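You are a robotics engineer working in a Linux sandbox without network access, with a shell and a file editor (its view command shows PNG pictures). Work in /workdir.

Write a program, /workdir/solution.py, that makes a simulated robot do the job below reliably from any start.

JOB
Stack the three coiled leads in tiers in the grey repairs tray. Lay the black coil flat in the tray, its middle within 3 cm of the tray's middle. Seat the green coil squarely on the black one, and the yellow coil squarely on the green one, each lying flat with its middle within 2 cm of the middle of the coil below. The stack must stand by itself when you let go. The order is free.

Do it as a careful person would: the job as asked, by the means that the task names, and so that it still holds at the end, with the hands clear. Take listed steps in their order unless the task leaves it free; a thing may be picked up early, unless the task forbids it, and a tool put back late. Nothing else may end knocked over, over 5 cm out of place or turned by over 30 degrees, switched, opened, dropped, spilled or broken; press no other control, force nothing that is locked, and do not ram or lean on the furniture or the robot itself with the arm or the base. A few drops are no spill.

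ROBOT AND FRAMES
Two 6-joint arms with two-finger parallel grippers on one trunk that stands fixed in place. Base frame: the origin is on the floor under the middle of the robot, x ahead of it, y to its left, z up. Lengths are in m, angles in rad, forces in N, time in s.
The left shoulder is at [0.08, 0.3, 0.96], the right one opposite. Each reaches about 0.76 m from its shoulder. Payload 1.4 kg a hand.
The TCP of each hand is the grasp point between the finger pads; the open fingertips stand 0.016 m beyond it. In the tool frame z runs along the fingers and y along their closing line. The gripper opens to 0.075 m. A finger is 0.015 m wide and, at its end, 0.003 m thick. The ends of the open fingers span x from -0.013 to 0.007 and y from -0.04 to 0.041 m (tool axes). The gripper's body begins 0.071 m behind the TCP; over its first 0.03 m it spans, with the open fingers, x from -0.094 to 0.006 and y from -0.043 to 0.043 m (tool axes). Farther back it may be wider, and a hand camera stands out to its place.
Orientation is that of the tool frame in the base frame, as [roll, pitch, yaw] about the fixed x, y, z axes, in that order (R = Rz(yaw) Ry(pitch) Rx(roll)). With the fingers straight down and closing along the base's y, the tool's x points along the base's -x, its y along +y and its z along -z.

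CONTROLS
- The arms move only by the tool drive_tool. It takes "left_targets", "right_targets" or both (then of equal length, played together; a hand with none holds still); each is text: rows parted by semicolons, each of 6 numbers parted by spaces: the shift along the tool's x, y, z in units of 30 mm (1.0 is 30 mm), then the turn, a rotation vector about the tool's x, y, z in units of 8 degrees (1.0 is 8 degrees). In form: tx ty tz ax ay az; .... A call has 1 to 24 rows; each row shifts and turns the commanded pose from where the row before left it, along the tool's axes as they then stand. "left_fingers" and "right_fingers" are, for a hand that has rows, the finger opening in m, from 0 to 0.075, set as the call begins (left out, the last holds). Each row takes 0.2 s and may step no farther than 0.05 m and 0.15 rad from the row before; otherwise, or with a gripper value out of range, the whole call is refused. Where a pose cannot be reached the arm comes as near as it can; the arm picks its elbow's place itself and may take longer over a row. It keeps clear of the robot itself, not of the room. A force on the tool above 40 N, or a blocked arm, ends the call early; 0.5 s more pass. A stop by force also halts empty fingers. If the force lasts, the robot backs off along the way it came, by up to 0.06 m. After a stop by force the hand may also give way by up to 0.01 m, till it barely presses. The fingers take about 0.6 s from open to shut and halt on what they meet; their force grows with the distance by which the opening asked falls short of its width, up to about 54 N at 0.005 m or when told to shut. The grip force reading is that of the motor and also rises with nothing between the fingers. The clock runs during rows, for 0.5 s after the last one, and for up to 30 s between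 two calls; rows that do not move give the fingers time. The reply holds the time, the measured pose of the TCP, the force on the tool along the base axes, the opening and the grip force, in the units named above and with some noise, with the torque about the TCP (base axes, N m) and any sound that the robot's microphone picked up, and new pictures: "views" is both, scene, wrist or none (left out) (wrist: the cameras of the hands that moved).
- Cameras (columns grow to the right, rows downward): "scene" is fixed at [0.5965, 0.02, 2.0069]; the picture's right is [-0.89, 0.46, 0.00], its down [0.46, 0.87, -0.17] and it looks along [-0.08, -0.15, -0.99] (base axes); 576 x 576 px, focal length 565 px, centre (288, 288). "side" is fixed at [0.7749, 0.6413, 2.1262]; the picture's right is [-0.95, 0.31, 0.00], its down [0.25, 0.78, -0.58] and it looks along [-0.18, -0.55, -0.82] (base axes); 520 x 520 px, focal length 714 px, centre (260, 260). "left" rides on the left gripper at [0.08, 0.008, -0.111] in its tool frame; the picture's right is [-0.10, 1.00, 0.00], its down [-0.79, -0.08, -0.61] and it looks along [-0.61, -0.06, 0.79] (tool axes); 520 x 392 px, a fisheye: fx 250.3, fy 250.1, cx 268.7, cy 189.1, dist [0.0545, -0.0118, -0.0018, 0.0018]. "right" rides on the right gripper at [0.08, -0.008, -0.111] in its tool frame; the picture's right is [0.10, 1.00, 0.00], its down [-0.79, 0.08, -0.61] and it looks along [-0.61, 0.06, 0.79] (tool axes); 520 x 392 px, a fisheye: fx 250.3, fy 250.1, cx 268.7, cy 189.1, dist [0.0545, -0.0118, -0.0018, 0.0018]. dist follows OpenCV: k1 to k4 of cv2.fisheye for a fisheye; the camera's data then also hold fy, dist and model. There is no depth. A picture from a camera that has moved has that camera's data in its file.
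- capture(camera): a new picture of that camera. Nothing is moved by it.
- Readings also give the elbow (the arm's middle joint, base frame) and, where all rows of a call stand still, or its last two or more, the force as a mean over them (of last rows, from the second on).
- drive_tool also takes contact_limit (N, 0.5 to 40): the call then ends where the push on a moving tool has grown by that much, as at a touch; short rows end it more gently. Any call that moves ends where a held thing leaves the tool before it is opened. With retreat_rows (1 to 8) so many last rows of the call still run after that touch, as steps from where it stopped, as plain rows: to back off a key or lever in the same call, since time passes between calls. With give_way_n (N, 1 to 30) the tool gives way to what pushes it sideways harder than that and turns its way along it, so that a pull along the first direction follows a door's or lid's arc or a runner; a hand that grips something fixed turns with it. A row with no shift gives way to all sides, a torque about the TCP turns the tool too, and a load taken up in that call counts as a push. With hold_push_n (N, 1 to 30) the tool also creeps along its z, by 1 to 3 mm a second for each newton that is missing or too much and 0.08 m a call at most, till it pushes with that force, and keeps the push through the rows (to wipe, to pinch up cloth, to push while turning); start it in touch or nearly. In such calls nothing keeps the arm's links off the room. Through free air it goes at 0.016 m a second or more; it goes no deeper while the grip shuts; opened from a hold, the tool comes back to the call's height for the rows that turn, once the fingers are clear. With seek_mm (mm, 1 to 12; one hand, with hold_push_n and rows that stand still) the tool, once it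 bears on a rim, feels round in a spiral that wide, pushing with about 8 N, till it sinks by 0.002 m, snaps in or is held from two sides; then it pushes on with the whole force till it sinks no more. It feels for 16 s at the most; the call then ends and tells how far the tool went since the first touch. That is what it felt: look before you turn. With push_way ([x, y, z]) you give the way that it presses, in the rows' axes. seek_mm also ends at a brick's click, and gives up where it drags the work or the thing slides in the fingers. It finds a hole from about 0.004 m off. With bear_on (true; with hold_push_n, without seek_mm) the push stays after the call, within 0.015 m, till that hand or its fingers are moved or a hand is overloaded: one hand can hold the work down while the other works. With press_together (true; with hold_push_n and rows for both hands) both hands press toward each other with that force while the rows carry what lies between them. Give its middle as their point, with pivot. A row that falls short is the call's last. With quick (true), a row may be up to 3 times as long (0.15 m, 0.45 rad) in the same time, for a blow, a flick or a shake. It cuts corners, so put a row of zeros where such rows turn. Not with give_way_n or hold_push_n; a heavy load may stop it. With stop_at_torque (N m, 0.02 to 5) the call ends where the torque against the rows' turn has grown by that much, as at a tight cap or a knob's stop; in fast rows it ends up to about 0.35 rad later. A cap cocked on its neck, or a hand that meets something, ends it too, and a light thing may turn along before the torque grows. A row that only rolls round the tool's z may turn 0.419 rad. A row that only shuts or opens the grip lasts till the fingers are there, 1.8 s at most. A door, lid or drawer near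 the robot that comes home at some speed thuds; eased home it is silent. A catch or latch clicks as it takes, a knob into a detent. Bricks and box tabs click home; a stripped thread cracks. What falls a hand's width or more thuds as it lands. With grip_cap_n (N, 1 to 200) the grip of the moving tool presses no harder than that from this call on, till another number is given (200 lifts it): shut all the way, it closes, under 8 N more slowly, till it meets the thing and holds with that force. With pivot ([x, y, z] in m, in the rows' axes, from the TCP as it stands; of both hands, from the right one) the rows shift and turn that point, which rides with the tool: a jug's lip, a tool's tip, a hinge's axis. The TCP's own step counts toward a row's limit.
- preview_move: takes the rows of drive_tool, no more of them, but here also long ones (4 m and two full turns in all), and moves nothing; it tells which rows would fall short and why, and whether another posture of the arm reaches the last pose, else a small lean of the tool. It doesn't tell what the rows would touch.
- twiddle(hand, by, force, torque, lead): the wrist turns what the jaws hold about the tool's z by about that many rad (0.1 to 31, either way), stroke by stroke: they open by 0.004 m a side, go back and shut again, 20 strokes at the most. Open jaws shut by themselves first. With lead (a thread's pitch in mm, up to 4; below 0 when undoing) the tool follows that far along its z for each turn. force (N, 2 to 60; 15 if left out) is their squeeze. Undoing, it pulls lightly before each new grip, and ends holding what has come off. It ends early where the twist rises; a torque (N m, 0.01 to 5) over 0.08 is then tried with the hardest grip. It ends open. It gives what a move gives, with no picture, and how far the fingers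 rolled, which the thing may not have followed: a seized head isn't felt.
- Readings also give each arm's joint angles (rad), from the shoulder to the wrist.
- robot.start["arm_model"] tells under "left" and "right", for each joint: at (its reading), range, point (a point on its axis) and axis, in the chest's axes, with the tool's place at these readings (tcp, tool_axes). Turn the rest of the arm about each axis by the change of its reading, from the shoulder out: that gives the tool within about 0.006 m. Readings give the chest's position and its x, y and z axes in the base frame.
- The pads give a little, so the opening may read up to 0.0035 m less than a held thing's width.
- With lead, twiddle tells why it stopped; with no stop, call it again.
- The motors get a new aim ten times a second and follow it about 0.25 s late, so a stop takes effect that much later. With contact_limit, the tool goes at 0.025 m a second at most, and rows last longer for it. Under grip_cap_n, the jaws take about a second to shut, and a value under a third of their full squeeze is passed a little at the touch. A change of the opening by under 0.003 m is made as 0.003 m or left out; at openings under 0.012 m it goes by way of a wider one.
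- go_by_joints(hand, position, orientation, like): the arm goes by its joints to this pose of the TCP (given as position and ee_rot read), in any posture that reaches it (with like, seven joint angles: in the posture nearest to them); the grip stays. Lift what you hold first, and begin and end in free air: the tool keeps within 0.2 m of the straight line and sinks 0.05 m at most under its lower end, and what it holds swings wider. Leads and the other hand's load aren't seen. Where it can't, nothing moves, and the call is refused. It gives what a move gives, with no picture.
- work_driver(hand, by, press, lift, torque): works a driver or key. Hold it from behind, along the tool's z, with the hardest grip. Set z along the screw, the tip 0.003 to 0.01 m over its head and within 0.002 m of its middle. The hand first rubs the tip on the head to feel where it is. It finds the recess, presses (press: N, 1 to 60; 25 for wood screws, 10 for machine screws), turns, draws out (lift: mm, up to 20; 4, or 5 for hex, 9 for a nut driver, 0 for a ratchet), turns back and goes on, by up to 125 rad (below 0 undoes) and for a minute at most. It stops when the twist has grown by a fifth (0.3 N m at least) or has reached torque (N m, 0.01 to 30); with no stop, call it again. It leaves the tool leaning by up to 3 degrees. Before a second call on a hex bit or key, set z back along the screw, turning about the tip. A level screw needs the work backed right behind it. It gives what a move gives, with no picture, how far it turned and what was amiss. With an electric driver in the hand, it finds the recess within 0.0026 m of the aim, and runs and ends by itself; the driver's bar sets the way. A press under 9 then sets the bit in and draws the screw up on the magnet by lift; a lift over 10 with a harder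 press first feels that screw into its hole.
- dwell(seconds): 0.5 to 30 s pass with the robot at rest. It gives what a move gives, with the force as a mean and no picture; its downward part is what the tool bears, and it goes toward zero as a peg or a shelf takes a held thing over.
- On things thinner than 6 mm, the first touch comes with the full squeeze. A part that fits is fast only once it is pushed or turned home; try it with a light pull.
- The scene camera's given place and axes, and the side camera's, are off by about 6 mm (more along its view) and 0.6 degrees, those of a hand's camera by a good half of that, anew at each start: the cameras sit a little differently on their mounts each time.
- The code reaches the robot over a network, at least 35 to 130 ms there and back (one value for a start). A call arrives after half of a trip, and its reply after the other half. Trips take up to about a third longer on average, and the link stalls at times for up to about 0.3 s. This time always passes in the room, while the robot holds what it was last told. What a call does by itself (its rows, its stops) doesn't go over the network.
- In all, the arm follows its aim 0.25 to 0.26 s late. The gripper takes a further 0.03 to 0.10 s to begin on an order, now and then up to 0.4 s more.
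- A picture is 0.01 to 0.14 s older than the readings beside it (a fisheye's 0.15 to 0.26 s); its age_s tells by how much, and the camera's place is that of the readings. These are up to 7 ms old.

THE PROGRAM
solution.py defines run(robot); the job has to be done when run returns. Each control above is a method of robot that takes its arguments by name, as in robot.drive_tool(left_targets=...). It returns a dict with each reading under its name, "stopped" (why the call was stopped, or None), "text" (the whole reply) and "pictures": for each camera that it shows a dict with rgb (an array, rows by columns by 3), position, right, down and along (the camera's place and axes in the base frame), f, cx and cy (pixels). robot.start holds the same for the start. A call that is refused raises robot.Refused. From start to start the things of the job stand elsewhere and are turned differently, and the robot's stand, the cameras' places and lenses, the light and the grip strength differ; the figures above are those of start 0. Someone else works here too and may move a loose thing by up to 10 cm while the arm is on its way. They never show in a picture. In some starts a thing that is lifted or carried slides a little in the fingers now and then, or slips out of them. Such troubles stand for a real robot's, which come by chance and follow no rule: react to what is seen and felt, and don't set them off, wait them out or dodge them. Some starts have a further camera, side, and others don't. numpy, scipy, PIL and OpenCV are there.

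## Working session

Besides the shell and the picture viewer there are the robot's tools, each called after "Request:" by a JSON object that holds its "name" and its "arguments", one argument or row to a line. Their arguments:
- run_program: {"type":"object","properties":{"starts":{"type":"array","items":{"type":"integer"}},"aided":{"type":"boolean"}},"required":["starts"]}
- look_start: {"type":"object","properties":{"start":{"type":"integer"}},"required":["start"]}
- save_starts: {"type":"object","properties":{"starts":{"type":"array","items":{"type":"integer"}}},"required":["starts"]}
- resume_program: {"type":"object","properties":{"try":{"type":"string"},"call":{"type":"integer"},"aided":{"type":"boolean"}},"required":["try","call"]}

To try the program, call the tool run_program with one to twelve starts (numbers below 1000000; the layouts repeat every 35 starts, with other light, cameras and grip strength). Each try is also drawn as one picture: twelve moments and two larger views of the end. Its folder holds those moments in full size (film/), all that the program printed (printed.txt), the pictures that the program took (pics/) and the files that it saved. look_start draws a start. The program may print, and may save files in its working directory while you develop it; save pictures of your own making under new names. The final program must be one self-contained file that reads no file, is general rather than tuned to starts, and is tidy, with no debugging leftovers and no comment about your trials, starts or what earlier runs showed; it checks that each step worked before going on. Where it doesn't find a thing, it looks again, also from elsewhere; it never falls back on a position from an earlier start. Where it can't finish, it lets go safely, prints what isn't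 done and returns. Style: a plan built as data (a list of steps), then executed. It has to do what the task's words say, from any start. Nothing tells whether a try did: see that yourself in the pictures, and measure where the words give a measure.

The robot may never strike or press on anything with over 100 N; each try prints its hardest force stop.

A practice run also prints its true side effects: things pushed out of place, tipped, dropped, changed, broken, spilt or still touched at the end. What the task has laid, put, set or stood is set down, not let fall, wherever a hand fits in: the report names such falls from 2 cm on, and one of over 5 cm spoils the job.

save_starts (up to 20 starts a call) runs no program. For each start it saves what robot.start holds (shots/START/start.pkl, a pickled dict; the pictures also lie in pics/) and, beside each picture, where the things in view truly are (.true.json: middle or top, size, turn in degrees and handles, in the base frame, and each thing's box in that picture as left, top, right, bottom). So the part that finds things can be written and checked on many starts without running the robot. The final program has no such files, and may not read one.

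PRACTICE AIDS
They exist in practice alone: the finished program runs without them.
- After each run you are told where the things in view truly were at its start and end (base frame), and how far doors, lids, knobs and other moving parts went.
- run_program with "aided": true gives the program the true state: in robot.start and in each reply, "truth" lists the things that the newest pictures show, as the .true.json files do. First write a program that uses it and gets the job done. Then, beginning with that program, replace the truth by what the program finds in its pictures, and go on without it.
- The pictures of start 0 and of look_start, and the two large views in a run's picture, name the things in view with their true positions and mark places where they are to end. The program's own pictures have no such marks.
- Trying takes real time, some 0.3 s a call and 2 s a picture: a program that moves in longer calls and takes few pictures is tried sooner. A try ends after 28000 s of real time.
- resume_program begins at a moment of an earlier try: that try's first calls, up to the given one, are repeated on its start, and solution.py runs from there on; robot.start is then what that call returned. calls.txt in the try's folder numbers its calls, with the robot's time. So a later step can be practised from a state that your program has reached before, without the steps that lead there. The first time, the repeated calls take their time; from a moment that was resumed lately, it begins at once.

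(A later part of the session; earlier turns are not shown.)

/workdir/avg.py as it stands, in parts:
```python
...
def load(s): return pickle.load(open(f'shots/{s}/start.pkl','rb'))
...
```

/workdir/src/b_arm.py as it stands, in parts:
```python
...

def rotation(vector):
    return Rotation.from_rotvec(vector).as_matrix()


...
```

View /workdir/v/a.png

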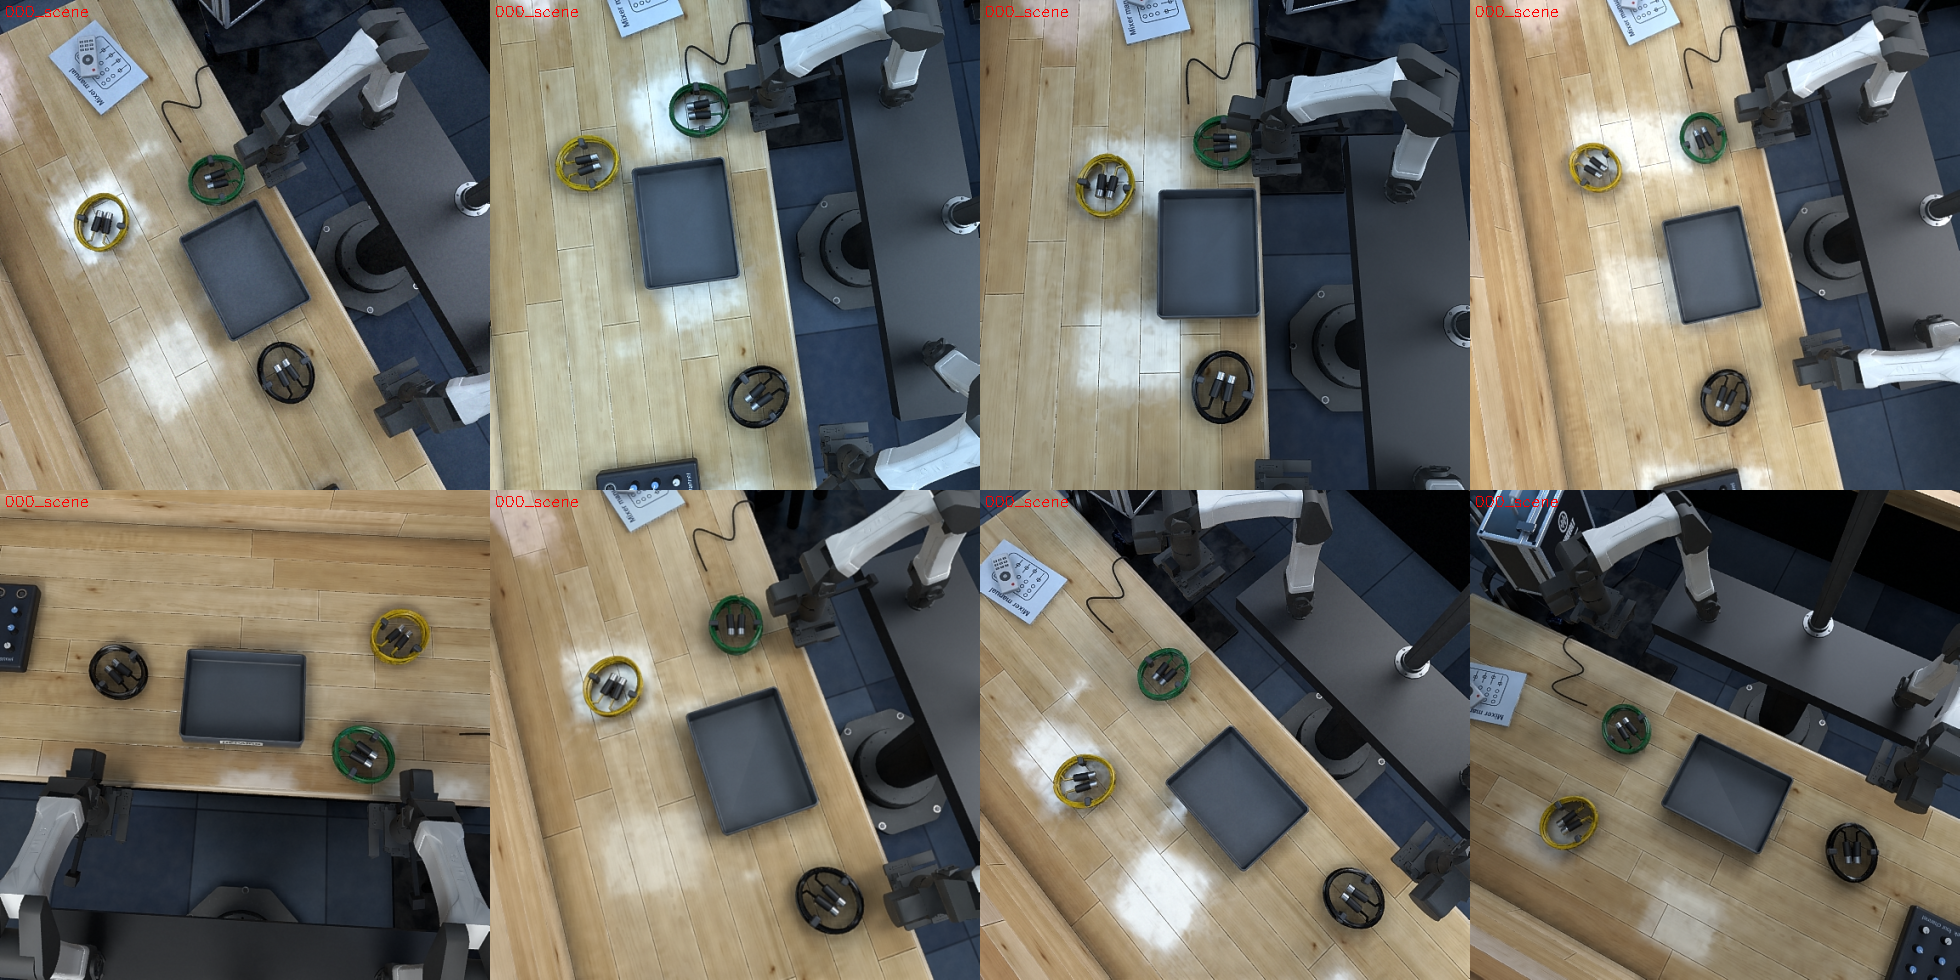

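View /workdir/v/b.png

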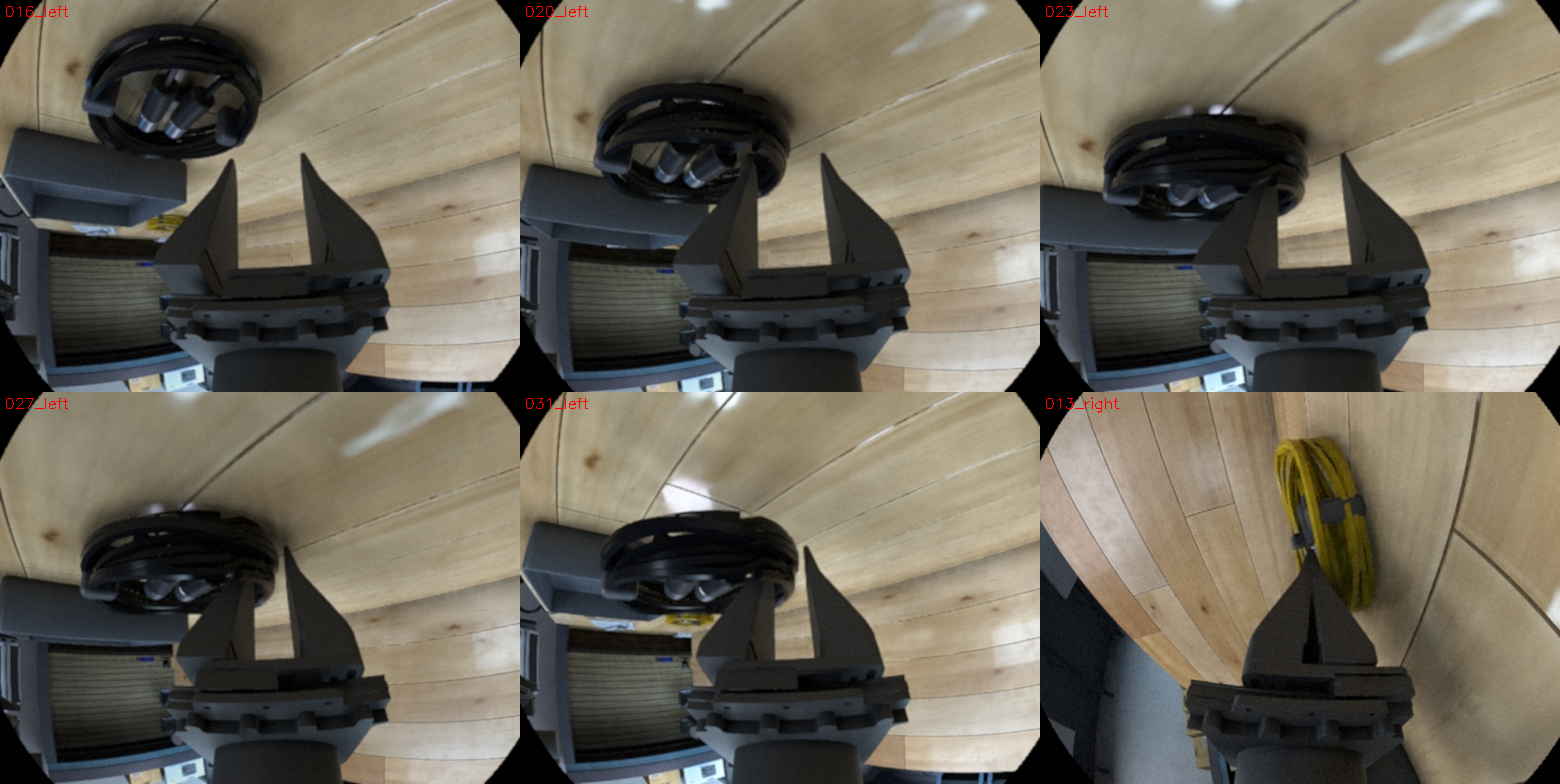

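```bash
cd /workdir; cat avg.py | head -40; ls v | head -50; python - <<'E'
import pickle
s=pickle.load(open('shots/0/start.pkl','rb'))
print(s.keys()); print({k:(v if k!='rgb' else v.shape) for k,v in s['pictures']['left'].items()})
E
```

```text
import pickle,json,numpy as np,cv2
def load(s): return pickle.load(open(f'shots/{s}/start.pkl','rb'))
def proj(c,p):
    d=p-c['position'];z=d@c['along'];return np.stack([c['cx']+c['f']*(d@c['right'])/z,c['cy']+c['f']*(d@c['down'])/z],-1)
g=np.arange(-100,101)*.001;X,Y=np.meshgrid(g,-g)
out=[]
for k in range(3):
    ims=[]
    for s in range(40):
        d=load(s);c=d['pictures']['scene']
        t=[x for x in json.load(open(f'shots/{s}/pics/000_scene.true.json'))['things'] if x['name']=='coiled lead'][k]
        C=np.array(t['centre']);v=c['position']-C
        if np.hypot(*v[:2])/v[2]>.33 or t['centre'][2]>.916: continue
        a=np.radians(t['yaw']);P=np.stack([C[0]+X*np.cos(a)-Y*np.sin(a),C[1]+X*np.sin(a)+Y*np.cos(a),X*0+.918],-1)
        uv=proj(c,P).astype(np.float32)-.5
        ims.append(cv2.remap(c['rgb'],uv[...,0],uv[...,1],cv2.INTER_CUBIC).astype(np.float32))
    def feat(i):
        r,gr,b=i[...,0],i[...,1],i[...,2];S=r+gr+b+20
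        f=[-S/500,(gr-r)/S*4,(r+gr-2*b)/S*2][k];return cv2.GaussianBlur(f-np.median(f),(0,0),1.5)
    ref=np.exp(-((np.hypot(X/.056,Y/.063)-1)*.06/.005)**2).astype(np.float32)[30:-30,30:-30]
    for it in range(2):
        al=[];sh=[]
        for i in ims:
            m=cv2.matchTemplate(feat(i),ref,cv2.TM_CCOEFF_NORMED);y,x=np.unravel_index(m.argmax(),m.shape);sh.append((x-30,y-30))
            al.append(np.roll(i,(30-y,30-x),(0,1)))
        A=np.median(al,0).astype(np.float32);ref=feat(A)[30:-30,30:-30]
    print(k,len(ims),np.mean(sh,0),np.std(sh,0))
    A=cv2.resize(np.clip(A[20:-20,20:-20,::-1]*1.15,0,255).astype(np.uint8),None,fx=3,fy=3,interpolation=cv2.INTER_CUBIC)
    for v in range(-80,81,10):
        p=int((v+80.5)*3);cv2.line(A,(p,237),(p,245),(0,0,255));cv2.line(A,(237,p),(245,p),(0,0,255))
    out.append(A)
cv2.imwrite('v/t.png',np.hstack(out))
a.png
b.png
m_scene_0.png
m_scene_18.png
m_scene_27.png
m_scene_9.png
m_side_0.png
m_side_18.png
m_side_27.png
m_side_9.png
t.png
t2.png
z.png
dict_keys(['stopped', 'text', 'clock', 'left_position', 'left_ee_rot', 'left_force', 'left_ft_torque', 'left_grip_width', 'left_grip_force', 'left_joint angles', 'left_elbow', 'right_position', 'right_ee_rot', 'right_force', 'right_ft_torque', 'right_grip_width', 'right_grip_force', 'right_joint angles', 'right_elbow', 'chest position', 'chest axes', 'pictures', 'arm_model'])
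{'position': array([0.227 , 0.3089, 0.9946]), 'right': array([0.1011, 0.9948, 0.008 ]), 'down': array([ 0.7842, -0.0846,  0.6147]), 'along': array([ 0.6122, -0.0559, -0.7888]), 'f': 250.3, 'cx': 268.7, 'cy': 189.1, 'fy': 250.1, 'dist': array([ 0.0545, -0.0118, -0.0018,  0.0018]), 'model': 'fisheye', 'age_s': 0.205, 'rgb': (392, 520, 3)}
```

```bash
cd /workdir; python avg.py
```

```text
0 23 [-0.08695652 -1.30434783] [8.1342702  9.94084583]
1 13 [-2.07692308  0.46153846] [10.02659186  8.00591497]
2 15 [1.26666667 2.2       ] [7.45177086 6.81371167]
```

View /workdir/v/t.png

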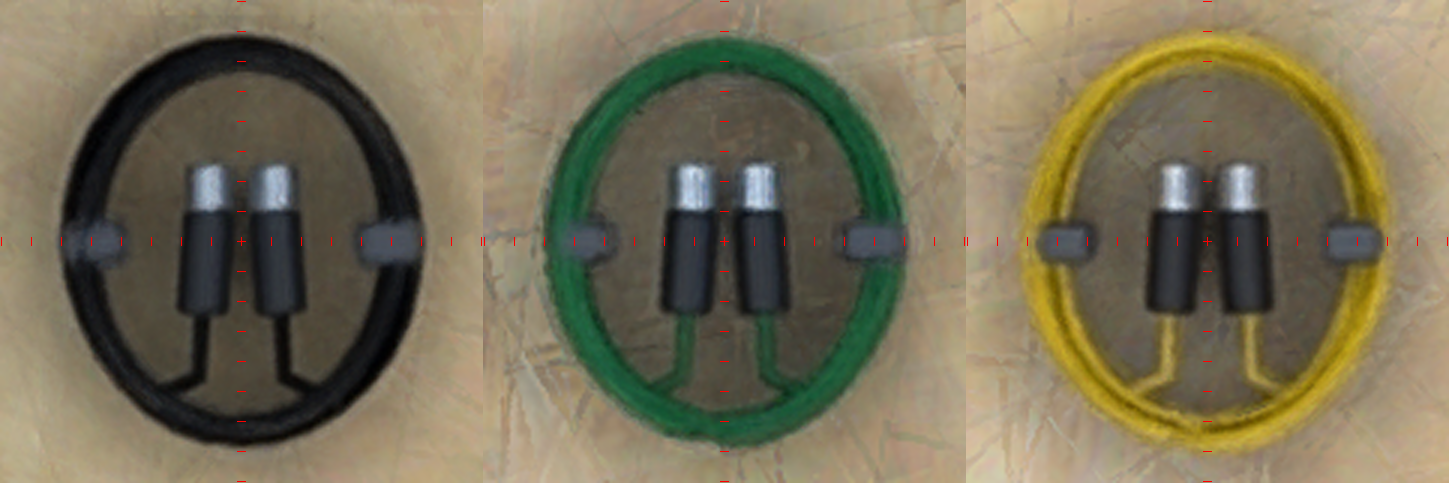

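```bash
cd /workdir; cat > src/a_head.py <<'E'
"""Stack three coiled leads in the repairs tray: black, then green, then yellow."""

from collections import namedtuple

import cv2
import numpy as np
from scipy.optimize import least_squares
from scipy.spatial.transform import Rotation

rad = np.radians
UP = np.array([0.0, 0.0, 1.0])
FLAT = np.array([1.0, 1.0, 0.0])

BENCH = 0.90
TRAY_HALF, TRAY_HEIGHT, TRAY_WALL, TRAY_FLOOR = np.array([0.10, 0.13]), 0.05, 0.01, 0.004
COIL_HEIGHT, COIL_WALL = 0.03, 0.016
COIL_MIDLINE = np.array([0.0545, 0.0615])
COIL_REACH = COIL_MIDLINE.max() + COIL_WALL / 2
COLOURS = ("black", "green", "yellow")


# ---------------------------------------------------------------- poses

Pose = namedtuple("Pose", "p R")


def turn(axis, angle):
    """Rotation matrix about the coordinate axis 0, 1 or 2."""
    c, s = np.cos(angle), np.sin(angle)
    i, j = (axis + 1) % 3, (axis + 2) % 3
    m = np.eye(3)
    m[i, i], m[i, j], m[j, i], m[j, j] = c, -s, s, c
    return m


def rotvec(matrix):
    return Rotation.from_matrix(matrix).as_rotvec()


def rotation(vector):
    return Rotation.from_rotvec(vector).as_matrix()


def length(v):
    return float(np.linalg.norm(v))


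def unit(v):
    return v / max(length(v), 1e-9)


def bearing(v):
    return np.arctan2(v[1], v[0])


def apart(a, b):
    """Distance of two points as seen from above."""
    return length((a - b)[:2])


def ramp(value, zero, one):
    return np.clip((value - zero) / (one - zero), 0.0, 1.0)


def compose(a, b):
    return Pose(a.p + a.R @ b.p, a.R @ b.R)


def inverse(a):
    return Pose(-a.R.T @ a.p, a.R.T)


def shifted(pose, by):
    return Pose(pose.p + by, pose.R)


def carry(pose, points):
    """Points given in a thing's own axes, in the base frame."""
    return pose.p + points @ pose.R.T


def tilt_of(pose):
    return np.arccos(min(1.0, abs(pose.R[2, 2])))


def between(a, b, step, step_turn=0.11):
    """Poses on the straight way from pose a (left out) to pose b."""
    twist = rotvec(a.R.T @ b.R)
    n = max(1, int(np.ceil(max(length(b.p - a.p) / step, length(twist) / step_turn))))
    return [Pose(a.p + (b.p - a.p) * k / n, a.R @ rotation(twist * k / n)) for k in range(1, n + 1)]
E
cat > src/c_see.py <<'E'


# ---------------------------------------------------------------- seeing

WOOD = np.array([170.0, 150.0, 122.0])
CELL = 0.0025
GRID = np.stack(np.meshgrid(np.arange(0.15, 1.1, CELL), np.arange(-0.75, 0.75, CELL), indexing="ij"), -1)

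Sighting = namedtuple("Sighting", "pose quality")


def oval(half_axes, angles, z=0.0):
    return np.stack([half_axes[0] * np.cos(angles), half_axes[1] * np.sin(angles), 0 * angles + z], -1)


def coil_outline():
    """The outer face of a coil: stations round it, each with a few points of its cross-section."""
    angles = np.linspace(0, 2 * np.pi, 60, endpoint=False)
    section = ((-0.003, -0.014), (0.0, -0.010), (0.0, 0.010), (-0.003, 0.014))
    return np.stack([oval(np.array([0.0585, 0.0665]) + out, angles, z) for out, z in section], 1)


def tray_outline():
    """The outer face of the tray in the same form."""
    corners = TRAY_HALF * np.array([[1, -1], [1, 1], [-1, 1], [-1, -1], [1, -1]])
    edge = np.vstack([np.linspace(a, b, 19)[2:-2] for a, b in zip(corners, corners[1:])])
    return np.stack([np.c_[edge, np.full(len(edge), z)] for z in (-TRAY_HEIGHT / 2, TRAY_HEIGHT / 2)], 1)


COIL_OUTLINE, TRAY_OUTLINE = coil_outline(), tray_outline()


class View:
    """One picture, balanced on the wood of the bench, with a map of likeness for each kind of thing."""

    def __init__(self, picture):
        self.picture = picture
        self.origin = np.array(picture["position"], float)
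        self.axes = np.array([picture[k] for k in ("right", "down", "along")], float)
        rgb = cv2.GaussianBlur(np.asarray(picture["rgb"], np.float32), (0, 0), 0.6)
        r, g, b = rgb.transpose(2, 0, 1)
        warm = (r > 1.1 * b) & (r > 0.97 * g) & (b > 0.5 * r) & (r > 0.5 * np.percentile(r, 90))
        r, g, b = (rgb * (WOOD / np.median(rgb[warm], axis=0) if warm.sum() > 500 else 1.0)).transpose(2, 0, 1)
        total, top = r + g + b + 20, np.maximum(np.maximum(r, g), b)
        yellow = ramp((np.minimum(r, g) - b) / total, 0.15, 0.27)
        green = ramp((g - np.maximum(r, b)) / total, 0.025, 0.11)
        plain = 1 - np.maximum(yellow, green)
        cool = ramp((b - r) / total, -0.045, 0.0)
        self.maps = {"yellow": yellow, "green": green,
                     "black": plain * ramp(np.log(top + 1), np.log(75), np.log(24)),
                     "tray": plain * cool * ramp(top, 205, 165),
                     "wood": plain * np.maximum((1 - cool) * ramp(top, 45, 70), ramp(top, 195, 215)),
                     "light": np.log(total)}
        self.open = np.ones(top.shape, np.float32)
        if picture.get("model") == "fisheye":
            self.open[cv2.dilate(self.vignette(top), np.ones((7, 7))) > 0] = 0

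    def vignette(self, top):
        """The dark corners outside a fisheye's image circle."""
        rows, columns = np.indices(top.shape)
        radius = np.hypot(columns - self.picture["cx"], rows - self.picture["cy"])
        return ((radius > 0.95 * self.picture["f"]) & (top < 12)).astype(np.uint8)

    def project(self, points):
        picture = self.picture
        x, y, z = np.moveaxis((points - self.origin) @ self.axes.T, -1, 0)
        if picture.get("model") == "fisheye":
            off = np.maximum(np.hypot(x, y), 1e-9)
            angle = np.minimum(np.arctan2(off, z), 1.6)
            scale = angle * (1 + sum(k * angle ** (2 * i + 2) for i, k in enumerate(picture["dist"]))) / off
        else:
            scale = 1 / np.maximum(z, 1e-3)
        return np.stack([picture["cx"] + picture["f"] * x * scale,
                         picture["cy"] + picture.get("fy", picture["f"]) * y * scale], -1) - 0.5

    def read(self, image, pixels):
        flat = np.clip(pixels, -99, 9999).astype(np.float32).reshape(len(pixels), -1, 2)
        return cv2.remap(image.astype(np.float32), flat, None, cv2.INTER_LINEAR).reshape(pixels.shape[:-1])

    def hide(self, *bodies):
        """Rule out what lies behind these convex clouds of points."""
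        for body in bodies:
            hull = cv2.convexHull(np.clip(self.project(body), -4000, 4000).astype(np.int32))
            cv2.fillConvexPoly(self.open, hull, 0.0)

    def from_above(self, kind, z):
        """A map laid on the level z, and where on it the camera sees."""
        pixels = self.project(np.dstack([GRID, np.full(GRID.shape[:2], z)]))
        seen = self.read(self.open, pixels)
        return self.read(self.maps[kind], pixels) * seen, seen

    def silhouette(self, outline, pose):
        """For each station of an outline: its outermost point, that point's pixel and the way outward."""
        pixels = self.project(carry(pose, outline))
        middle = pixels.mean(1)
        along = np.roll(middle, -1, 0) - np.roll(middle, 1, 0)
        out = along[:, ::-1] * [1, -1] / np.maximum(np.linalg.norm(along, axis=1, keepdims=True), 1e-6)
        out *= np.sign(np.sum(out * (middle - middle.mean(0))))
        pick = np.arange(len(outline)), np.einsum("nmk,nk->nm", pixels, out).argmax(1)
        return outline[pick], pixels[pick], out

    def edges(self, kind, pixels, out, scale, reach):
        """Along each outward line, where the thing's colour ends, how sharply, and whether that is in sight."""
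        band = max(2, int(round(0.003 * scale)))
        span = max(2, int(round(reach * scale)))
        steps = np.arange(-span - band, span + band + 1)
        line = pixels[:, None] + out[:, None] * steps[:, None]
        sums = np.cumsum(self.read(self.maps[kind], line), 1)
        shown = np.cumsum(self.read(self.open, line), 1)
        sight = shown[:, 2 * band:] - shown[:, :-2 * band] > 2 * band - 0.5
        drop = sight * (2 * sums[:, band:-band] - sums[:, :-2 * band] - sums[:, 2 * band:]) / band
        where = steps[band:-band] + 0.5
        best = (drop * (1 - 0.4 * (where / (span + 1)) ** 2)).argmax(1)
        near = np.maximum(drop, 0) ** 2 * (np.abs(where - where[best][:, None]) <= 1.5)
        return near @ where / (near.sum(1) + 1e-9), drop[np.arange(len(best)), best], sight[:, span]

    def fit(self, kind, guess, free, reaches=(0.012, 0.007, 0.004, 0.004)):
        """Fit a thing's outline to the picture. free: how far it may be off the guess, in place and turn."""
        outline = TRAY_OUTLINE if kind == "tray" else COIL_OUTLINE
        scale = self.picture["f"] / length(guess.p - self.origin)
        free, change = np.array(free), np.zeros(6)

        def posed(c):
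            return Pose(guess.p + c[:3] * free[:3], rotation(c[3:] * free[3:]) @ guess.R)

        for reach in reaches:
            points, pixels, out = self.silhouette(outline, posed(change))
            offset, sharp, _ = self.edges(kind, pixels, out, scale, reach)
            weight = ramp(sharp, 0.08, 0.45)

            def misfit(c):
                miss = (np.sum((self.project(carry(posed(c), points)) - pixels) * out, 1) - offset) / scale / 0.002
                return np.r_[weight * np.sign(miss) * np.sqrt(np.log1p(miss ** 2)), c]

            change = least_squares(misfit, change, diff_step=None, max_nfev=15).x
        _, pixels, out = self.silhouette(outline, posed(change))
        offset, sharp, sight = self.edges(kind, pixels, out, scale, 0.006)
        agree = ramp(sharp, 0.08, 0.3) * ramp(np.abs(offset) / scale, 0.005, 0.003)
        return Sighting(posed(change), agree.sum() / max(sight.sum(), 0.6 * len(sight)))

    def coil_yaw(self, centre):
        """The turn of a level coil, told by the bright tips and dark bodies of its plugs."""
        marks = np.array([(x * side, y, 0.0, weight) for side in (-1, 1) for x, y, weight in (
            (0.0115, 0.015, 1.5), (0.0115, 0.021, 1.5), (0.012, 0.004, -1.5), (0.012, -0.004, -1.0),
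            (0.0125, -0.012, -1.0), (0.013, -0.020, -1.5), (0.028, -0.012, 0.7), (0.028, 0.004, 0.7),
            (0.003, -0.033, 0.6))])
        yaws = rad(np.arange(0, 360, 4))
        points = np.array([carry(Pose(centre, turn(2, yaw)), marks[:, :3]) for yaw in yaws])
        return yaws[(self.read(self.maps["light"], self.project(points)) @ marks[:, 3]).argmax()]

    def ring_spots(self, colour, z, count=3):
        """The likeliest middles of a coil of this colour on the level z."""
        image, _ = self.from_above(colour, z)
        x, y = np.mgrid[-34:35, -34:35] * CELL
        radius, sector = np.hypot(x, y), np.floor(np.arctan2(y, x) / rad(30)) % 12
        scores = []
        for k in range(12):
            wall, inside, outside = (
                cv2.filter2D(image, -1, np.float32(band / band.sum()))
                for band in ((sector == k) & (radius > a) & (radius < b)
                             for a, b in ((0.048, 0.065), (0.029, 0.039), (0.074, 0.084))))
            scores.append(np.clip(wall - np.maximum(0.7 * inside, outside), 0, 0.5))
        return [np.r_[spot, z] for spot in peaks(np.mean(scores, 0), count, 0.06)]

    def find_coil(self, colour, z):
        """The best sighting of a level coil with its middle on the level z, or None."""
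        found = []
        for spot in self.ring_spots(colour, z):
            rough = self.fit(colour, Pose(spot, turn(2, self.coil_yaw(spot))), (0.01, 0.01, 0.002, 0.01, 0.01, 1.0))
            guess = Pose(rough.pose.p, turn(2, self.coil_yaw(rough.pose.p)))
            found.append(self.fit(colour, guess, (0.01, 0.01, 1e-4, 1e-3, 1e-3, 0.1), (0.005, 0.004)))
        return max(found, key=lambda s: s.quality, default=None)

    def find_tray(self):
        """The best sighting of the tray: a grey rectangle of its size with wood round it."""
        z = BENCH + TRAY_HEIGHT / 2
        grey, wood = (self.from_above(kind, z)[0][::2, ::2] for kind in ("tray", "wood"))
        offsets = np.stack(np.mgrid[-42:43, -42:43], -1) * 2 * CELL
        tries = []
        for yaw in rad(np.arange(-90, 90, 10)):
            beyond = (np.abs(offsets @ turn(2, yaw)[:2, :2]) - TRAY_HALF).max(-1)
            inside, border = beyond < 0, (beyond > 0.012) & (beyond < 0.035)
            score = (cv2.filter2D(grey, -1, np.float32(inside / inside.sum())) ** 2
                     * cv2.filter2D(wood, -1, np.float32(border / border.sum())))
            at = np.unravel_index(score.argmax(), score.shape)
            tries.append((score.max(), Pose(np.r_[GRID[::2, ::2][at], z], turn(2, yaw))))
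        tries.sort(key=lambda t: -t[0])
        found = [self.fit("tray", guess, (0.02, 0.02, 1e-4, 1e-3, 1e-3, 0.2), (0.025, 0.012, 0.006, 0.004))
                 for score, guess in tries[:3] if score > 0.15]
        return max(found, key=lambda s: s.quality, default=None)


def peaks(score, count, least):
    """Places of the highest peaks of a map over the grid."""
    score, spots = score.copy(), []
    while len(spots) < count and score.max() > max(least, 0.0):
        spot = GRID[np.unravel_index(score.argmax(), score.shape)]
        spots.append(spot)
        least = max(least, 0.5 * score.max())
        score[np.linalg.norm(GRID - spot, axis=-1) < 0.04] = 0
    return spots
E
cat > lib.py <<'E'
import pickle,json,time,sys
for f in ('a_head','b_arm','c_see','d_plan'):
    try: src=open(f'/workdir/src/{f}.py').read()
    except FileNotFoundError: continue
    exec(compile(src,f'/workdir/src/{f}.py','exec'))
np.set_printoptions(precision=4,suppress=True,linewidth=170)
def load(s): return pickle.load(open(f'/workdir/shots/{s}/start.pkl','rb'))
def truth(s):
    T=json.load(open(f'/workdir/shots/{s}/pics/000_scene.true.json'))['things']
    cs=[t for t in T if t['name']=='coiled lead'];tr=[t for t in T if t['name']=='repairs tray' and 'centre' in t][0]
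    d={c:Pose(np.array(t['centre']),turn(2,rad(t['yaw']))) for c,t in zip(COLOURS,cs)}
    d['tray']=Pose(np.array(tr['centre']),turn(2,rad(tr['yaw']+90)))
    return d
def wrap(a,m=360): return (a+m/2)%m-m/2
def draw(v,items,sc=2):
    im=cv2.resize(np.ascontiguousarray(v.picture['rgb'][...,::-1]),None,fx=sc,fy=sc,interpolation=cv2.INTER_CUBIC)
    m=cv2.resize(v.open,None,fx=sc,fy=sc,interpolation=cv2.INTER_NEAREST)<.5
    im[m]=im[m]*.7+np.array([70,0,70])*.9
    for kind,pose,col in items:
        _,px,_=v.silhouette(TRAY_OUTLINE if kind=='tray' else COIL_OUTLINE,pose)
        for q in px: cv2.circle(im,tuple(int(t) for t in (q+.5)*sc),1,col,-1)
    return im
E
python - <<'E'
s=open('/workdir/src/b_arm.py').read()
import re
for name in ('turn','rotvec','rotation','unit','between'):
    s=re.sub(r'def %s\(.*?\n\n\n'%name,'',s,count=1,flags=re.S)
open('/workdir/src/b_arm.py','w').write(s)
E
cat > t1.py <<'E'
exec(open('lib.py').read())
cam=sys.argv[1]
for s in range(40):
    d=load(s);T=truth(s);t0=time.time();v=View(d['pictures'][cam])
    tr=v.find_tray();e0=tr.pose.p-T['tray'].p if tr else np.zeros(3)
    line='%2d tray %s y%5.1f q%.2f'%(s,(e0[:2]*1e3).round(),wrap(np.degrees(bearing(tr.pose.R[:,0])),180),tr.quality) if tr else '%2d no tray'%s
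    for c in COLOURS:
        f=v.find_coil(c,.915)
        line+=' | %s %-11s y%4.0f q%.2f'%(c[0],((f.pose.p-T[c].p-e0)[:2]*1e3).round(),wrap(np.degrees(bearing(f.pose.R[:,0])-bearing(T[c].R[:,0]))),f.quality) if f else ' | none'
    print(line,'%.1fs'%(time.time()-t0))
E
python t1.py scene
```

```text
 0 tray [5. 5.] y  0.2 q1.00 | b [-1.  0.]   y  -3 q0.86 | g [ 0. -1.]   y  -3 q0.92 | y [ 2. -1.]   y   3 q0.87 1.3s
 1 tray [-6. -8.] y  0.1 q0.93 | b [1. 2.]     y   4 q0.89 | g [-2. -2.]   y  -5 q0.92 | y [ 2. -1.]   y   7 q0.93 1.2s
 2 tray [-16.   6.] y -0.8 q0.96 | b [5. 3.]     y  17 q0.79 | g [-2.  1.]   y   7 q0.70 | y [-1. -0.]   y   5 q0.90 1.2s
 3 tray [-3. -4.] y  0.3 q0.81 | b [-1. -4.]   y   5 q0.87 | g [-1. -0.]   y   6 q0.89 | y [-0.  1.]   y  -4 q0.81 1.2s
 4 tray [9. 1.] y  0.5 q0.97 | b [-4.  1.]   y   3 q0.85 | g [-1. -1.]   y  -5 q0.98 | y [1. 0.]     y  -5 q0.97 1.1s
 5 tray [1. 0.] y -0.2 q1.00 | b [1. 2.]     y   5 q0.96 | g [-2. -1.]   y  -1 q0.95 | y [ 1. -2.]   y  -4 q0.88 1.2s
 6 tray [ 0. -8.] y -0.3 q1.00 | b [ 2. -3.]   y -11 q0.88 | g [-2.  1.]   y  -1 q0.94 | y [-2. -0.]   y   0 q0.92 1.2s
 7 tray [ 2. -6.] y -0.1 q0.98 | b [ 3. -0.]   y   7 q0.91 | g [-0. -1.]   y  -5 q0.92 | y [ 1. -1.]   y  -5 q0.92 1.2sTraceback (most recent call last):
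  File "/workdir/t1.py", line 4, in <module>
    d=load(s);T=truth(s);t0=time.time();v=View(d['pictures'][cam])
                ~~~~~^^^
  File "<string>", line 10, in truth
IndexError: list index out of range
```

```bash
cd /workdir; python - <<'E'
s=open('lib.py').read()
s=s.replace("tr=[t for t in T if t['name']=='repairs tray' and 'centre' in t][0]","tr=[t for t in T if t['name']=='repairs tray' and 'top' in t][0]")
s=s.replace("Pose(np.array(tr['centre']),","Pose(np.array(tr['top'])+[0,0,.021],")
open('lib.py','w').write(s)
E
python t1.py scene
```

```text
 0 tray [5. 5.] y  0.2 q1.00 | b [-1.  0.]   y  -3 q0.86 | g [ 0. -1.]   y  -3 q0.92 | y [ 2. -1.]   y   3 q0.87 1.3s
 1 tray [-6. -8.] y  0.1 q0.93 | b [1. 2.]     y   4 q0.89 | g [-2. -2.]   y  -5 q0.92 | y [ 2. -1.]   y   7 q0.93 1.2s
 2 tray [-16.   6.] y -0.8 q0.96 | b [5. 3.]     y  17 q0.79 | g [-2.  1.]   y   7 q0.70 | y [-1. -0.]   y   5 q0.90 1.2s
 3 tray [-3. -4.] y  0.3 q0.81 | b [-1. -4.]   y   5 q0.87 | g [-1. -0.]   y   6 q0.89 | y [-0.  1.]   y  -4 q0.81 1.2s
 4 tray [9. 1.] y  0.5 q0.97 | b [-4.  1.]   y   3 q0.85 | g [-1. -1.]   y  -5 q0.98 | y [1. 0.]     y  -5 q0.97 1.1s
 5 tray [1. 0.] y -0.2 q1.00 | b [1. 2.]     y   5 q0.96 | g [-2. -1.]   y  -1 q0.95 | y [ 1. -2.]   y  -4 q0.88 1.1s
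 6 tray [ 0. -8.] y -0.3 q1.00 | b [ 2. -3.]   y -11 q0.88 | g [-2.  1.]   y  -1 q0.94 | y [-2. -0.]   y   0 q0.92 1.1s
 7 tray [ 2. -6.] y -0.1 q0.98 | b [ 3. -0.]   y   7 q0.91 | g [-0. -1.]   y  -5 q0.92 | y [ 1. -1.]   y  -5 q0.92 1.2s
 8 tray [ 6. -5.] y  0.4 q0.87 | b [-4.  2.]   y   4 q0.98 | g [ 2. -5.]   y   2 q0.96 | y [ 3. -1.]   y  10 q0.79 1.1s
 9 tray [-14. -15.] y -0.6 q1.00 | b [0. 1.]     y   6 q0.83 | g [-2.  0.]   y  -7 q0.95 | y [-3. -2.]   y  -1 q0.98 1.1s
10 tray [-3.  6.] y -0.2 q0.82 | b [ 2. -1.]   y  -6 q0.94 | g [1. 2.]     y   2 q0.97 | y [1. 1.]     y  -4 q0.93 1.2s
11 tray [-0.  1.] y -0.7 q1.00 | b [5. 0.]     y  -5 q0.92 | g [-2.  1.]   y  -1 q0.97 | y [-0. -3.]   y  -4 q0.89 1.4s
12 tray [-8. -1.] y  0.6 q0.75 | b [5. 1.]     y  -1 q0.94 | g [10. -2.]   y  -4 q0.93 | y [11. -0.]   y  -3 q0.89 1.3s
13 tray [ 8. -4.] y  0.4 q0.92 | b [-3.  3.]   y   8 q0.91 | g [ 0. -3.]   y  -6 q0.95 | y [ 3. -1.]   y  -6 q0.77 1.3s
14 tray [  1. -13.] y  0.1 q0.97 | b [-2.  0.]   y   3 q0.95 | g [ 0. -1.]   y  -6 q0.84 | y [ 2. -2.]   y   3 q0.84 1.3s
15 tray [1. 6.] y  0.1 q0.81 | b [2. 7.]     y   6 q0.90 | g [6. 4.]     y -73 q0.56 | y [-1.  4.]   y  -3 q0.86 1.2s
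16 tray [-11. -10.] y -1.2 q0.98 | b [ 4. -2.]   y   8 q0.93 | g [-0. -1.]   y  -5 q0.96 | y [ 1. -3.]   y  -9 q0.93 1.2s
17 tray [21.  4.] y -0.2 q0.93 | b [5. 1.]     y   8 q0.94 | g [-2.  0.]   y  -6 q0.97 | y [-1. -4.]   y  -2 q0.95 1.2s
18 tray [ 2. 11.] y -0.4 q0.94 | b [4. 3.]     y  -1 q0.91 | g [-3.  1.]   y   9 q0.97 | y [-1. -2.]   y  -1 q0.86 1.2s
19 tray [-1. 12.] y -0.6 q1.00 | b [5. 3.]     y   7 q0.98 | g [-3.  1.]   y   2 q0.98 | y [-2. -3.]   y   1 q0.94 1.2s
20 tray [-5. -4.] y  0.8 q1.00 | b [-5. -1.]   y   3 q0.88 | g [ 3. -3.]   y  -6 q0.93 | y [5. 2.]     y   3 q0.85 1.2s
21 tray [-2.  5.] y -0.3 q0.75 | b [1. 1.]     y   8 q0.96 | g [-4. -1.]   y  -0 q0.97 | y [-2. -3.]   y   3 q0.95 1.2s
22 tray [-8.  1.] y -0.4 q0.94 | b [-0.  2.]   y   6 q0.90 | g [-0. -1.]   y  -1 q0.97 | y [ 2. -3.]   y  -6 q0.86 1.2s
23 tray [4. 6.] y -0.8 q0.99 | b [3. 5.]     y  11 q0.92 | g [-3. -2.]   y  -7 q0.95 | y [-0. -4.]   y   4 q0.92 1.3s
24 tray [  3. -11.] y -0.9 q0.79 | b [-2. -2.]   y   1 q0.85 | g [-2. -1.]   y   1 q0.92 | y [-1. -2.]   y  -8 q0.87 1.3s
25 tray [11.  4.] y  0.1 q0.74 | b [-1. -6.]   y  -1 q0.78 | g [1. 2.]     y  -4 q0.85 | y [-2.  1.]   y  -5 q0.87 1.4s
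26 tray [7. 8.] y  0.7 q1.00 | b [-1. -3.]   y   7 q0.86 | g [3. 1.]     y   2 q0.95 | y [3. 3.]     y   3 q0.88 1.4s
27 tray [-4.  2.] y  0.1 q0.97 | b [ 0. -6.]   y -12 q0.70 | g [-0.  1.]   y  -0 q0.93 | y [-0. -1.]   y  -0 q0.90 1.4s
28 tray [10. 11.] y  0.2 q0.90 | b [ 0. -2.]   y   3 q0.88 | g [-2. -7.]   y  -6 q0.90 | y [ 1. -6.]   y  -6 q0.94 1.2s
29 tray [-22. -20.] y  0.1 q0.93 | b [-1. -1.]   y  -8 q0.97 | g [-2. -3.]   y   1 q0.87 | y [ 1. -4.]   y  -2 q0.89 1.2s
30 tray [ 4. -6.] y  0.4 q0.96 | b [-0.  2.]   y   7 q0.94 | g [ 2. -1.]   y  -7 q0.91 | y [3. 1.]     y   4 q0.92 1.3s
31 tray [ 9. -1.] y -0.0 q0.93 | b [1. 1.]     y -11 q0.87 | g [1. 0.]     y   3 q0.96 | y [ 2. -0.]   y  -7 q0.87 1.3s
32 tray [-9. -0.] y -0.1 q0.93 | b [-1.  4.]   y   7 q0.95 | g [-1.  3.]   y  -0 q0.96 | y [1. 2.]     y  -2 q0.86 1.3s
33 tray [-1. -3.] y -0.0 q0.83 | b [ 0. -3.]   y  10 q0.88 | g [3. 4.]     y   2 q0.93 | y [-0.  4.]   y  -1 q0.93 1.3s
34 tray [ 5. 18.] y -0.5 q0.90 | b [3. 4.]     y   5 q0.92 | g [-2. -2.]   y  -3 q0.97 | y [ 3. -5.]   y  -7 q0.90 1.3s
35 tray [5. 5.] y  0.2 q0.90 | b [-2. -2.]   y   6 q0.88 | g [1. 3.]     y  -2 q0.88 | y [0. 3.]     y  -6 q0.94 1.3s
36 tray [12. 11.] y -0.1 q0.77 | b [-0.  4.]   y  -1 q0.91 | g [-1.  1.]   y -12 q0.96 | y [ 1. -1.]   y   5 q0.94 1.3s
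37 tray [4. 2.] y  0.4 q0.74 | b [ 3. -0.]   y   2 q0.97 | g [5. 1.]     y  -1 q0.89 | y [3. 2.]     y   4 q0.84 1.3s
38 tray [6. 4.] y  0.1 q0.86 | b [-2. -0.]   y  -7 q0.77 | g [2. 1.]     y   5 q0.95 | y [2. 1.]     y  -7 q0.91 1.3s
39 tray [-6. 17.] y -0.3 q0.98 | b [2. 4.]     y   5 q0.98 | g [-2. -5.]   y  -7 q0.96 | y [ 1. -6.]   y -11 q0.92 1.4s
```

```bash
cd /workdir; cat > t2.py <<'E'
exec(open('lib.py').read())
ims=[]
for s in map(int,sys.argv[1:]):
    v=View(load(s)['pictures']['scene']);tr=v.find_tray()
    items=[('tray',tr.pose,(0,0,255))]+[(c,v.find_coil(c,.915).pose,(255,0,255)) for c in COLOURS]
    im=draw(v,items);c=(v.project(tr.pose.p)*2).astype(int)
    im=cv2.copyMakeBorder(im,300,300,300,300,0)[c[1]+50:c[1]+550,c[0]+50:c[0]+550]
    m=cv2.resize(cv2.cvtColor((v.maps['tray']*255).astype(np.uint8),cv2.COLOR_GRAY2BGR),None,fx=2,fy=2)
    m=cv2.copyMakeBorder(m,300,300,300,300,0)[c[1]+50:c[1]+550,c[0]+50:c[0]+550]
    ims.append(np.vstack([im,m]))
cv2.imwrite('v/t.png',np.hstack(ims))
E
python t2.py 12 25 37 21
```

```text
(no output)
```

View /workdir/v/t.png

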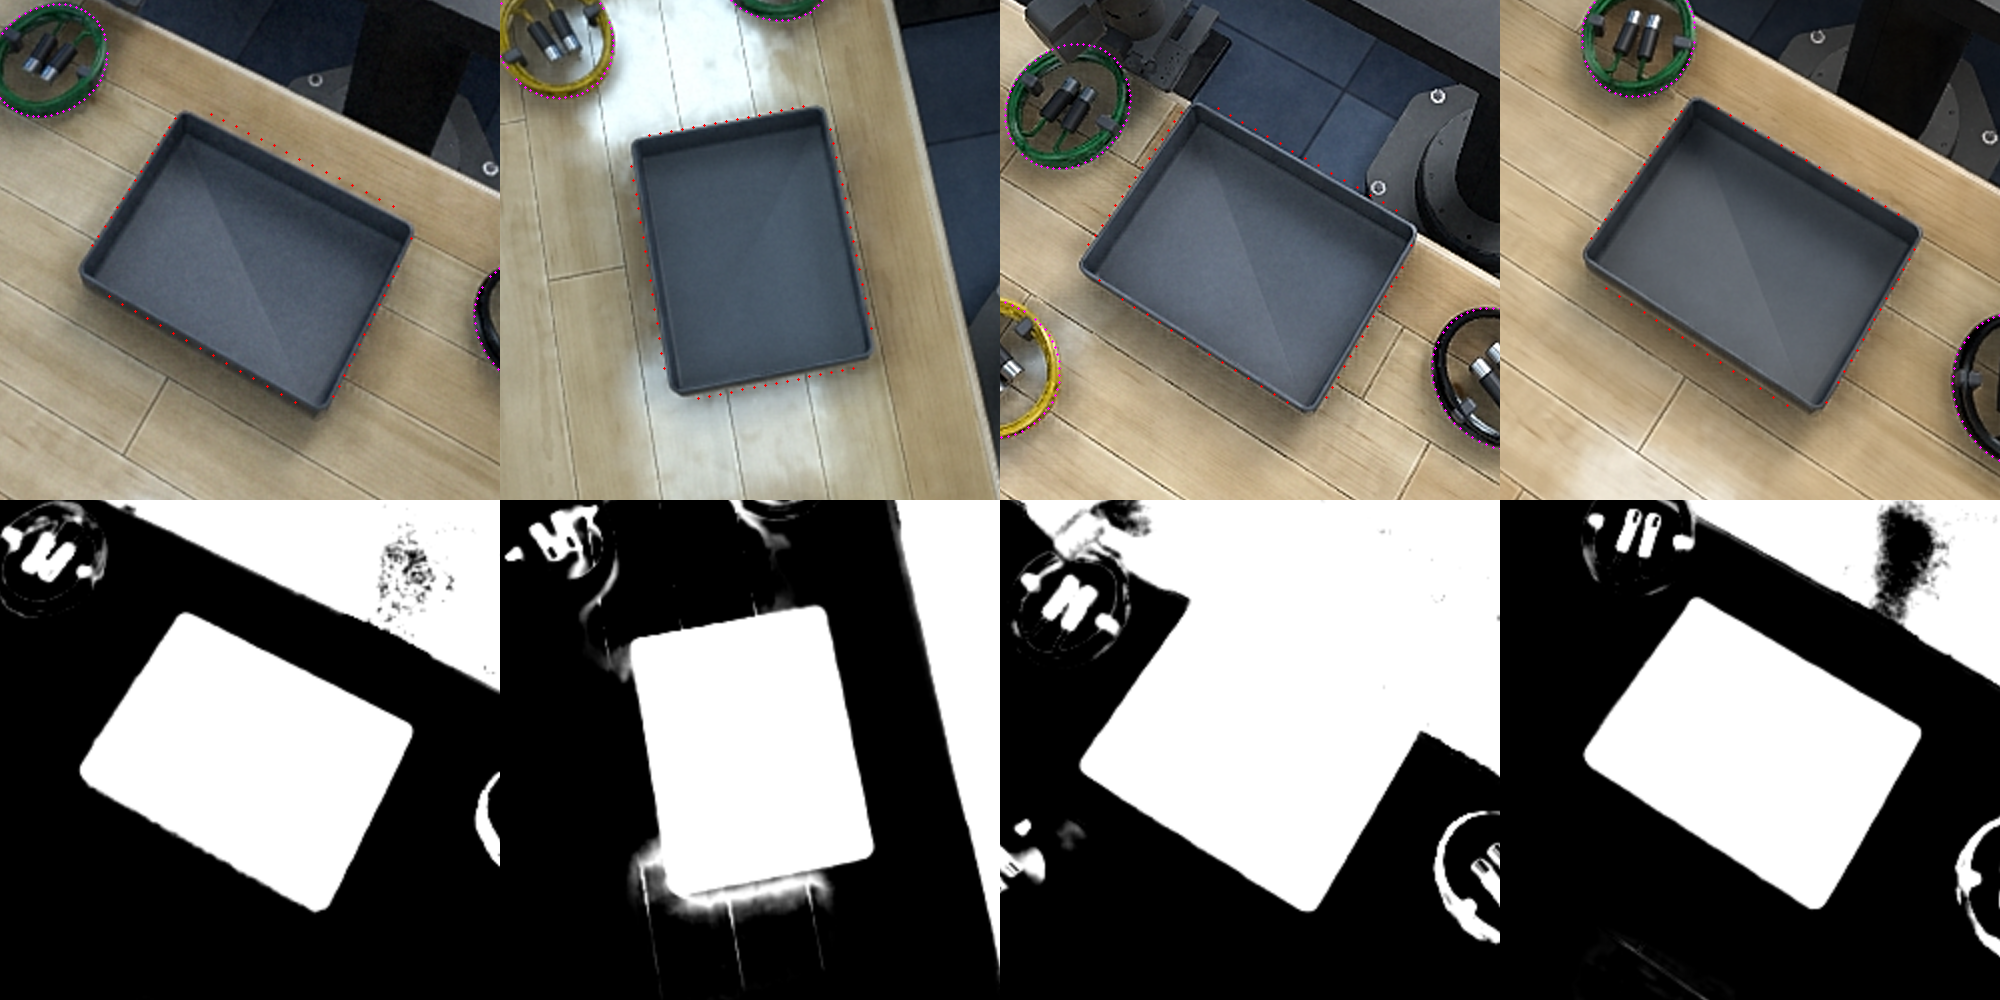

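```bash
cd /workdir; cat > t3.py <<'E'
exec(open('lib.py').read())
Vs=[View(load(s)['pictures']['scene']) for s in range(40)];P=[v.find_tray().pose for v in Vs]
def outl(top,bot):
    out=[]
    for h,z in ((bot,-.025),(top,.025)):
        corners=(TRAY_HALF-h)*np.array([[1,-1],[1,1],[-1,1],[-1,-1],[1,-1]])
        e=np.vstack([np.linspace(a,b,19)[2:-2] for a,b in zip(corners,corners[1:])]);out.append(np.c_[e,np.full(len(e),z)])
    return np.stack(out,1)
for top in (.002,.003,.004,.005):
  for bot in (top,top+.002,top+.004):
    TRAY_OUTLINE=outl(top,bot);r=[];q=[]
    for v,p in zip(Vs,P):
        f=v.fit('tray',p,(0.02,0.02,1e-4,1e-3,1e-3,0.2),(.012,.012,.006))
        _,px,o=v.silhouette(TRAY_OUTLINE,f.pose);sc=v.picture['f']/length(f.pose.p-v.origin)
        off,sh,_=v.edges('tray',px,o,sc,.008);r+=list(off[sh>.5]/sc);q.append(f.quality)
    print(top,bot,'mean %.2f mad %.2f q %.3f'%(np.mean(r)*1e3,np.mean(np.abs(r))*1e3,np.mean(q)))
E
python t3.py
```

```text
0.002 0.002 mean 1.46 mad 1.79 q 0.794
0.002 0.004 mean 1.91 mad 2.05 q 0.758
0.002 0.006 mean 2.23 mad 2.29 q 0.714
0.003 0.003 mean 2.32 mad 2.46 q 0.686
0.003 0.005 mean 2.71 mad 2.79 q 0.631
0.003 0.007 mean 2.97 mad 3.03 q 0.567
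0.004 0.004 mean 2.82 mad 2.94 q 0.607
0.004 0.006 mean 3.02 mad 3.13 q 0.539
0.004 0.008 mean 3.21 mad 3.34 q 0.515
0.005 0.005 mean 2.58 mad 2.75 q 0.540
0.005 0.007 mean 2.62 mad 2.84 q 0.515
0.005 0.009000000000000001 mean 2.29 mad 2.57 q 0.504
```

```bash
cd /workdir; python - <<'E'
s=open('src/c_see.py').read()
a=s.index("        for reach in reaches:\n");b=s.index("        _, pixels, out = self.silhouette(outline, posed(change))\n        offset, sharp, sight")
s=s[:a]+'''        for reach in reaches:
            points, pixels, out = self.silhouette(outline, posed(change))
            offset, sharp, _ = self.edges(kind, pixels, out, scale, reach)
            slopes = np.stack([np.sum((self.project(carry(posed(change + nudge), points)) - pixels) * out, 1)
                               for nudge in 0.01 * np.eye(6)], 1) / 0.01 / scale
            wanted = offset / scale + slopes @ change
            for spread in np.geomspace(reach, max(EDGE_NOISE, reach / 4), 6):
                weight = ramp(sharp, 0.08, 0.45) / (1 + ((wanted - slopes @ change) / spread) ** 2) / EDGE_NOISE ** 2
                change = np.linalg.solve(slopes.T * weight @ slopes + np.eye(6), slopes.T * weight @ wanted)
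'''+s[b:]
s=s.replace("CELL = 0.0025\n","CELL, EDGE_NOISE = 0.0025, 0.002\n")
open('src/c_see.py','w').write(s)
s=open('src/a_head.py').read().replace("from scipy.optimize import least_squares\n","")
open('src/a_head.py','w').write(s)
E
python t1.py scene | cut -c1-118 | sed -n '3p;9p;13p;16p;26p;28p;38p'; python t2.py 12 25 2 27
```

```text
 2 tray [-16.   6.] y -0.7 q0.96 | b [6. 3.]     y  29 q0.70 | g [-2.  1.]   y   7 q0.70 | y [-1. -0.]   y   1 q0.91 1
 8 tray [ 5. -5.] y  0.6 q0.87 | b [-3.  1.]   y   5 q0.98 | g [ 2. -5.]   y   0 q0.96 | y [ 3. -2.]   y   9 q0.82 1.1
12 tray [-8. -1.] y  0.4 q0.76 | b [4. 1.]     y  -5 q0.95 | g [10. -2.]   y  -3 q0.93 | y [11. -0.]   y  -4 q0.88 1.2
15 tray [1. 6.] y -0.1 q0.83 | b [2. 7.]     y   5 q0.90 | g [-2.  4.]   y  -6 q0.72 | y [-1.  3.]   y  -4 q0.86 1.3s
25 tray [11.  3.] y  0.0 q0.74 | b [-1. -5.]   y   0 q0.78 | g [1. 2.]     y  -7 q0.85 | y [-1.  1.]   y   0 q0.82 1.1
27 tray [-4.  2.] y  0.1 q0.97 | b [ 0. -5.]   y  -4 q0.72 | g [-0.  1.]   y   2 q0.93 | y [-0. -1.]   y   0 q0.90 1.1
37 tray [4. 2.] y  0.5 q0.74 | b [ 3. -1.]   y   1 q0.96 | g [5. 1.]     y   2 q0.88 | y [3. 1.]     y   2 q0.85 1.2s
```

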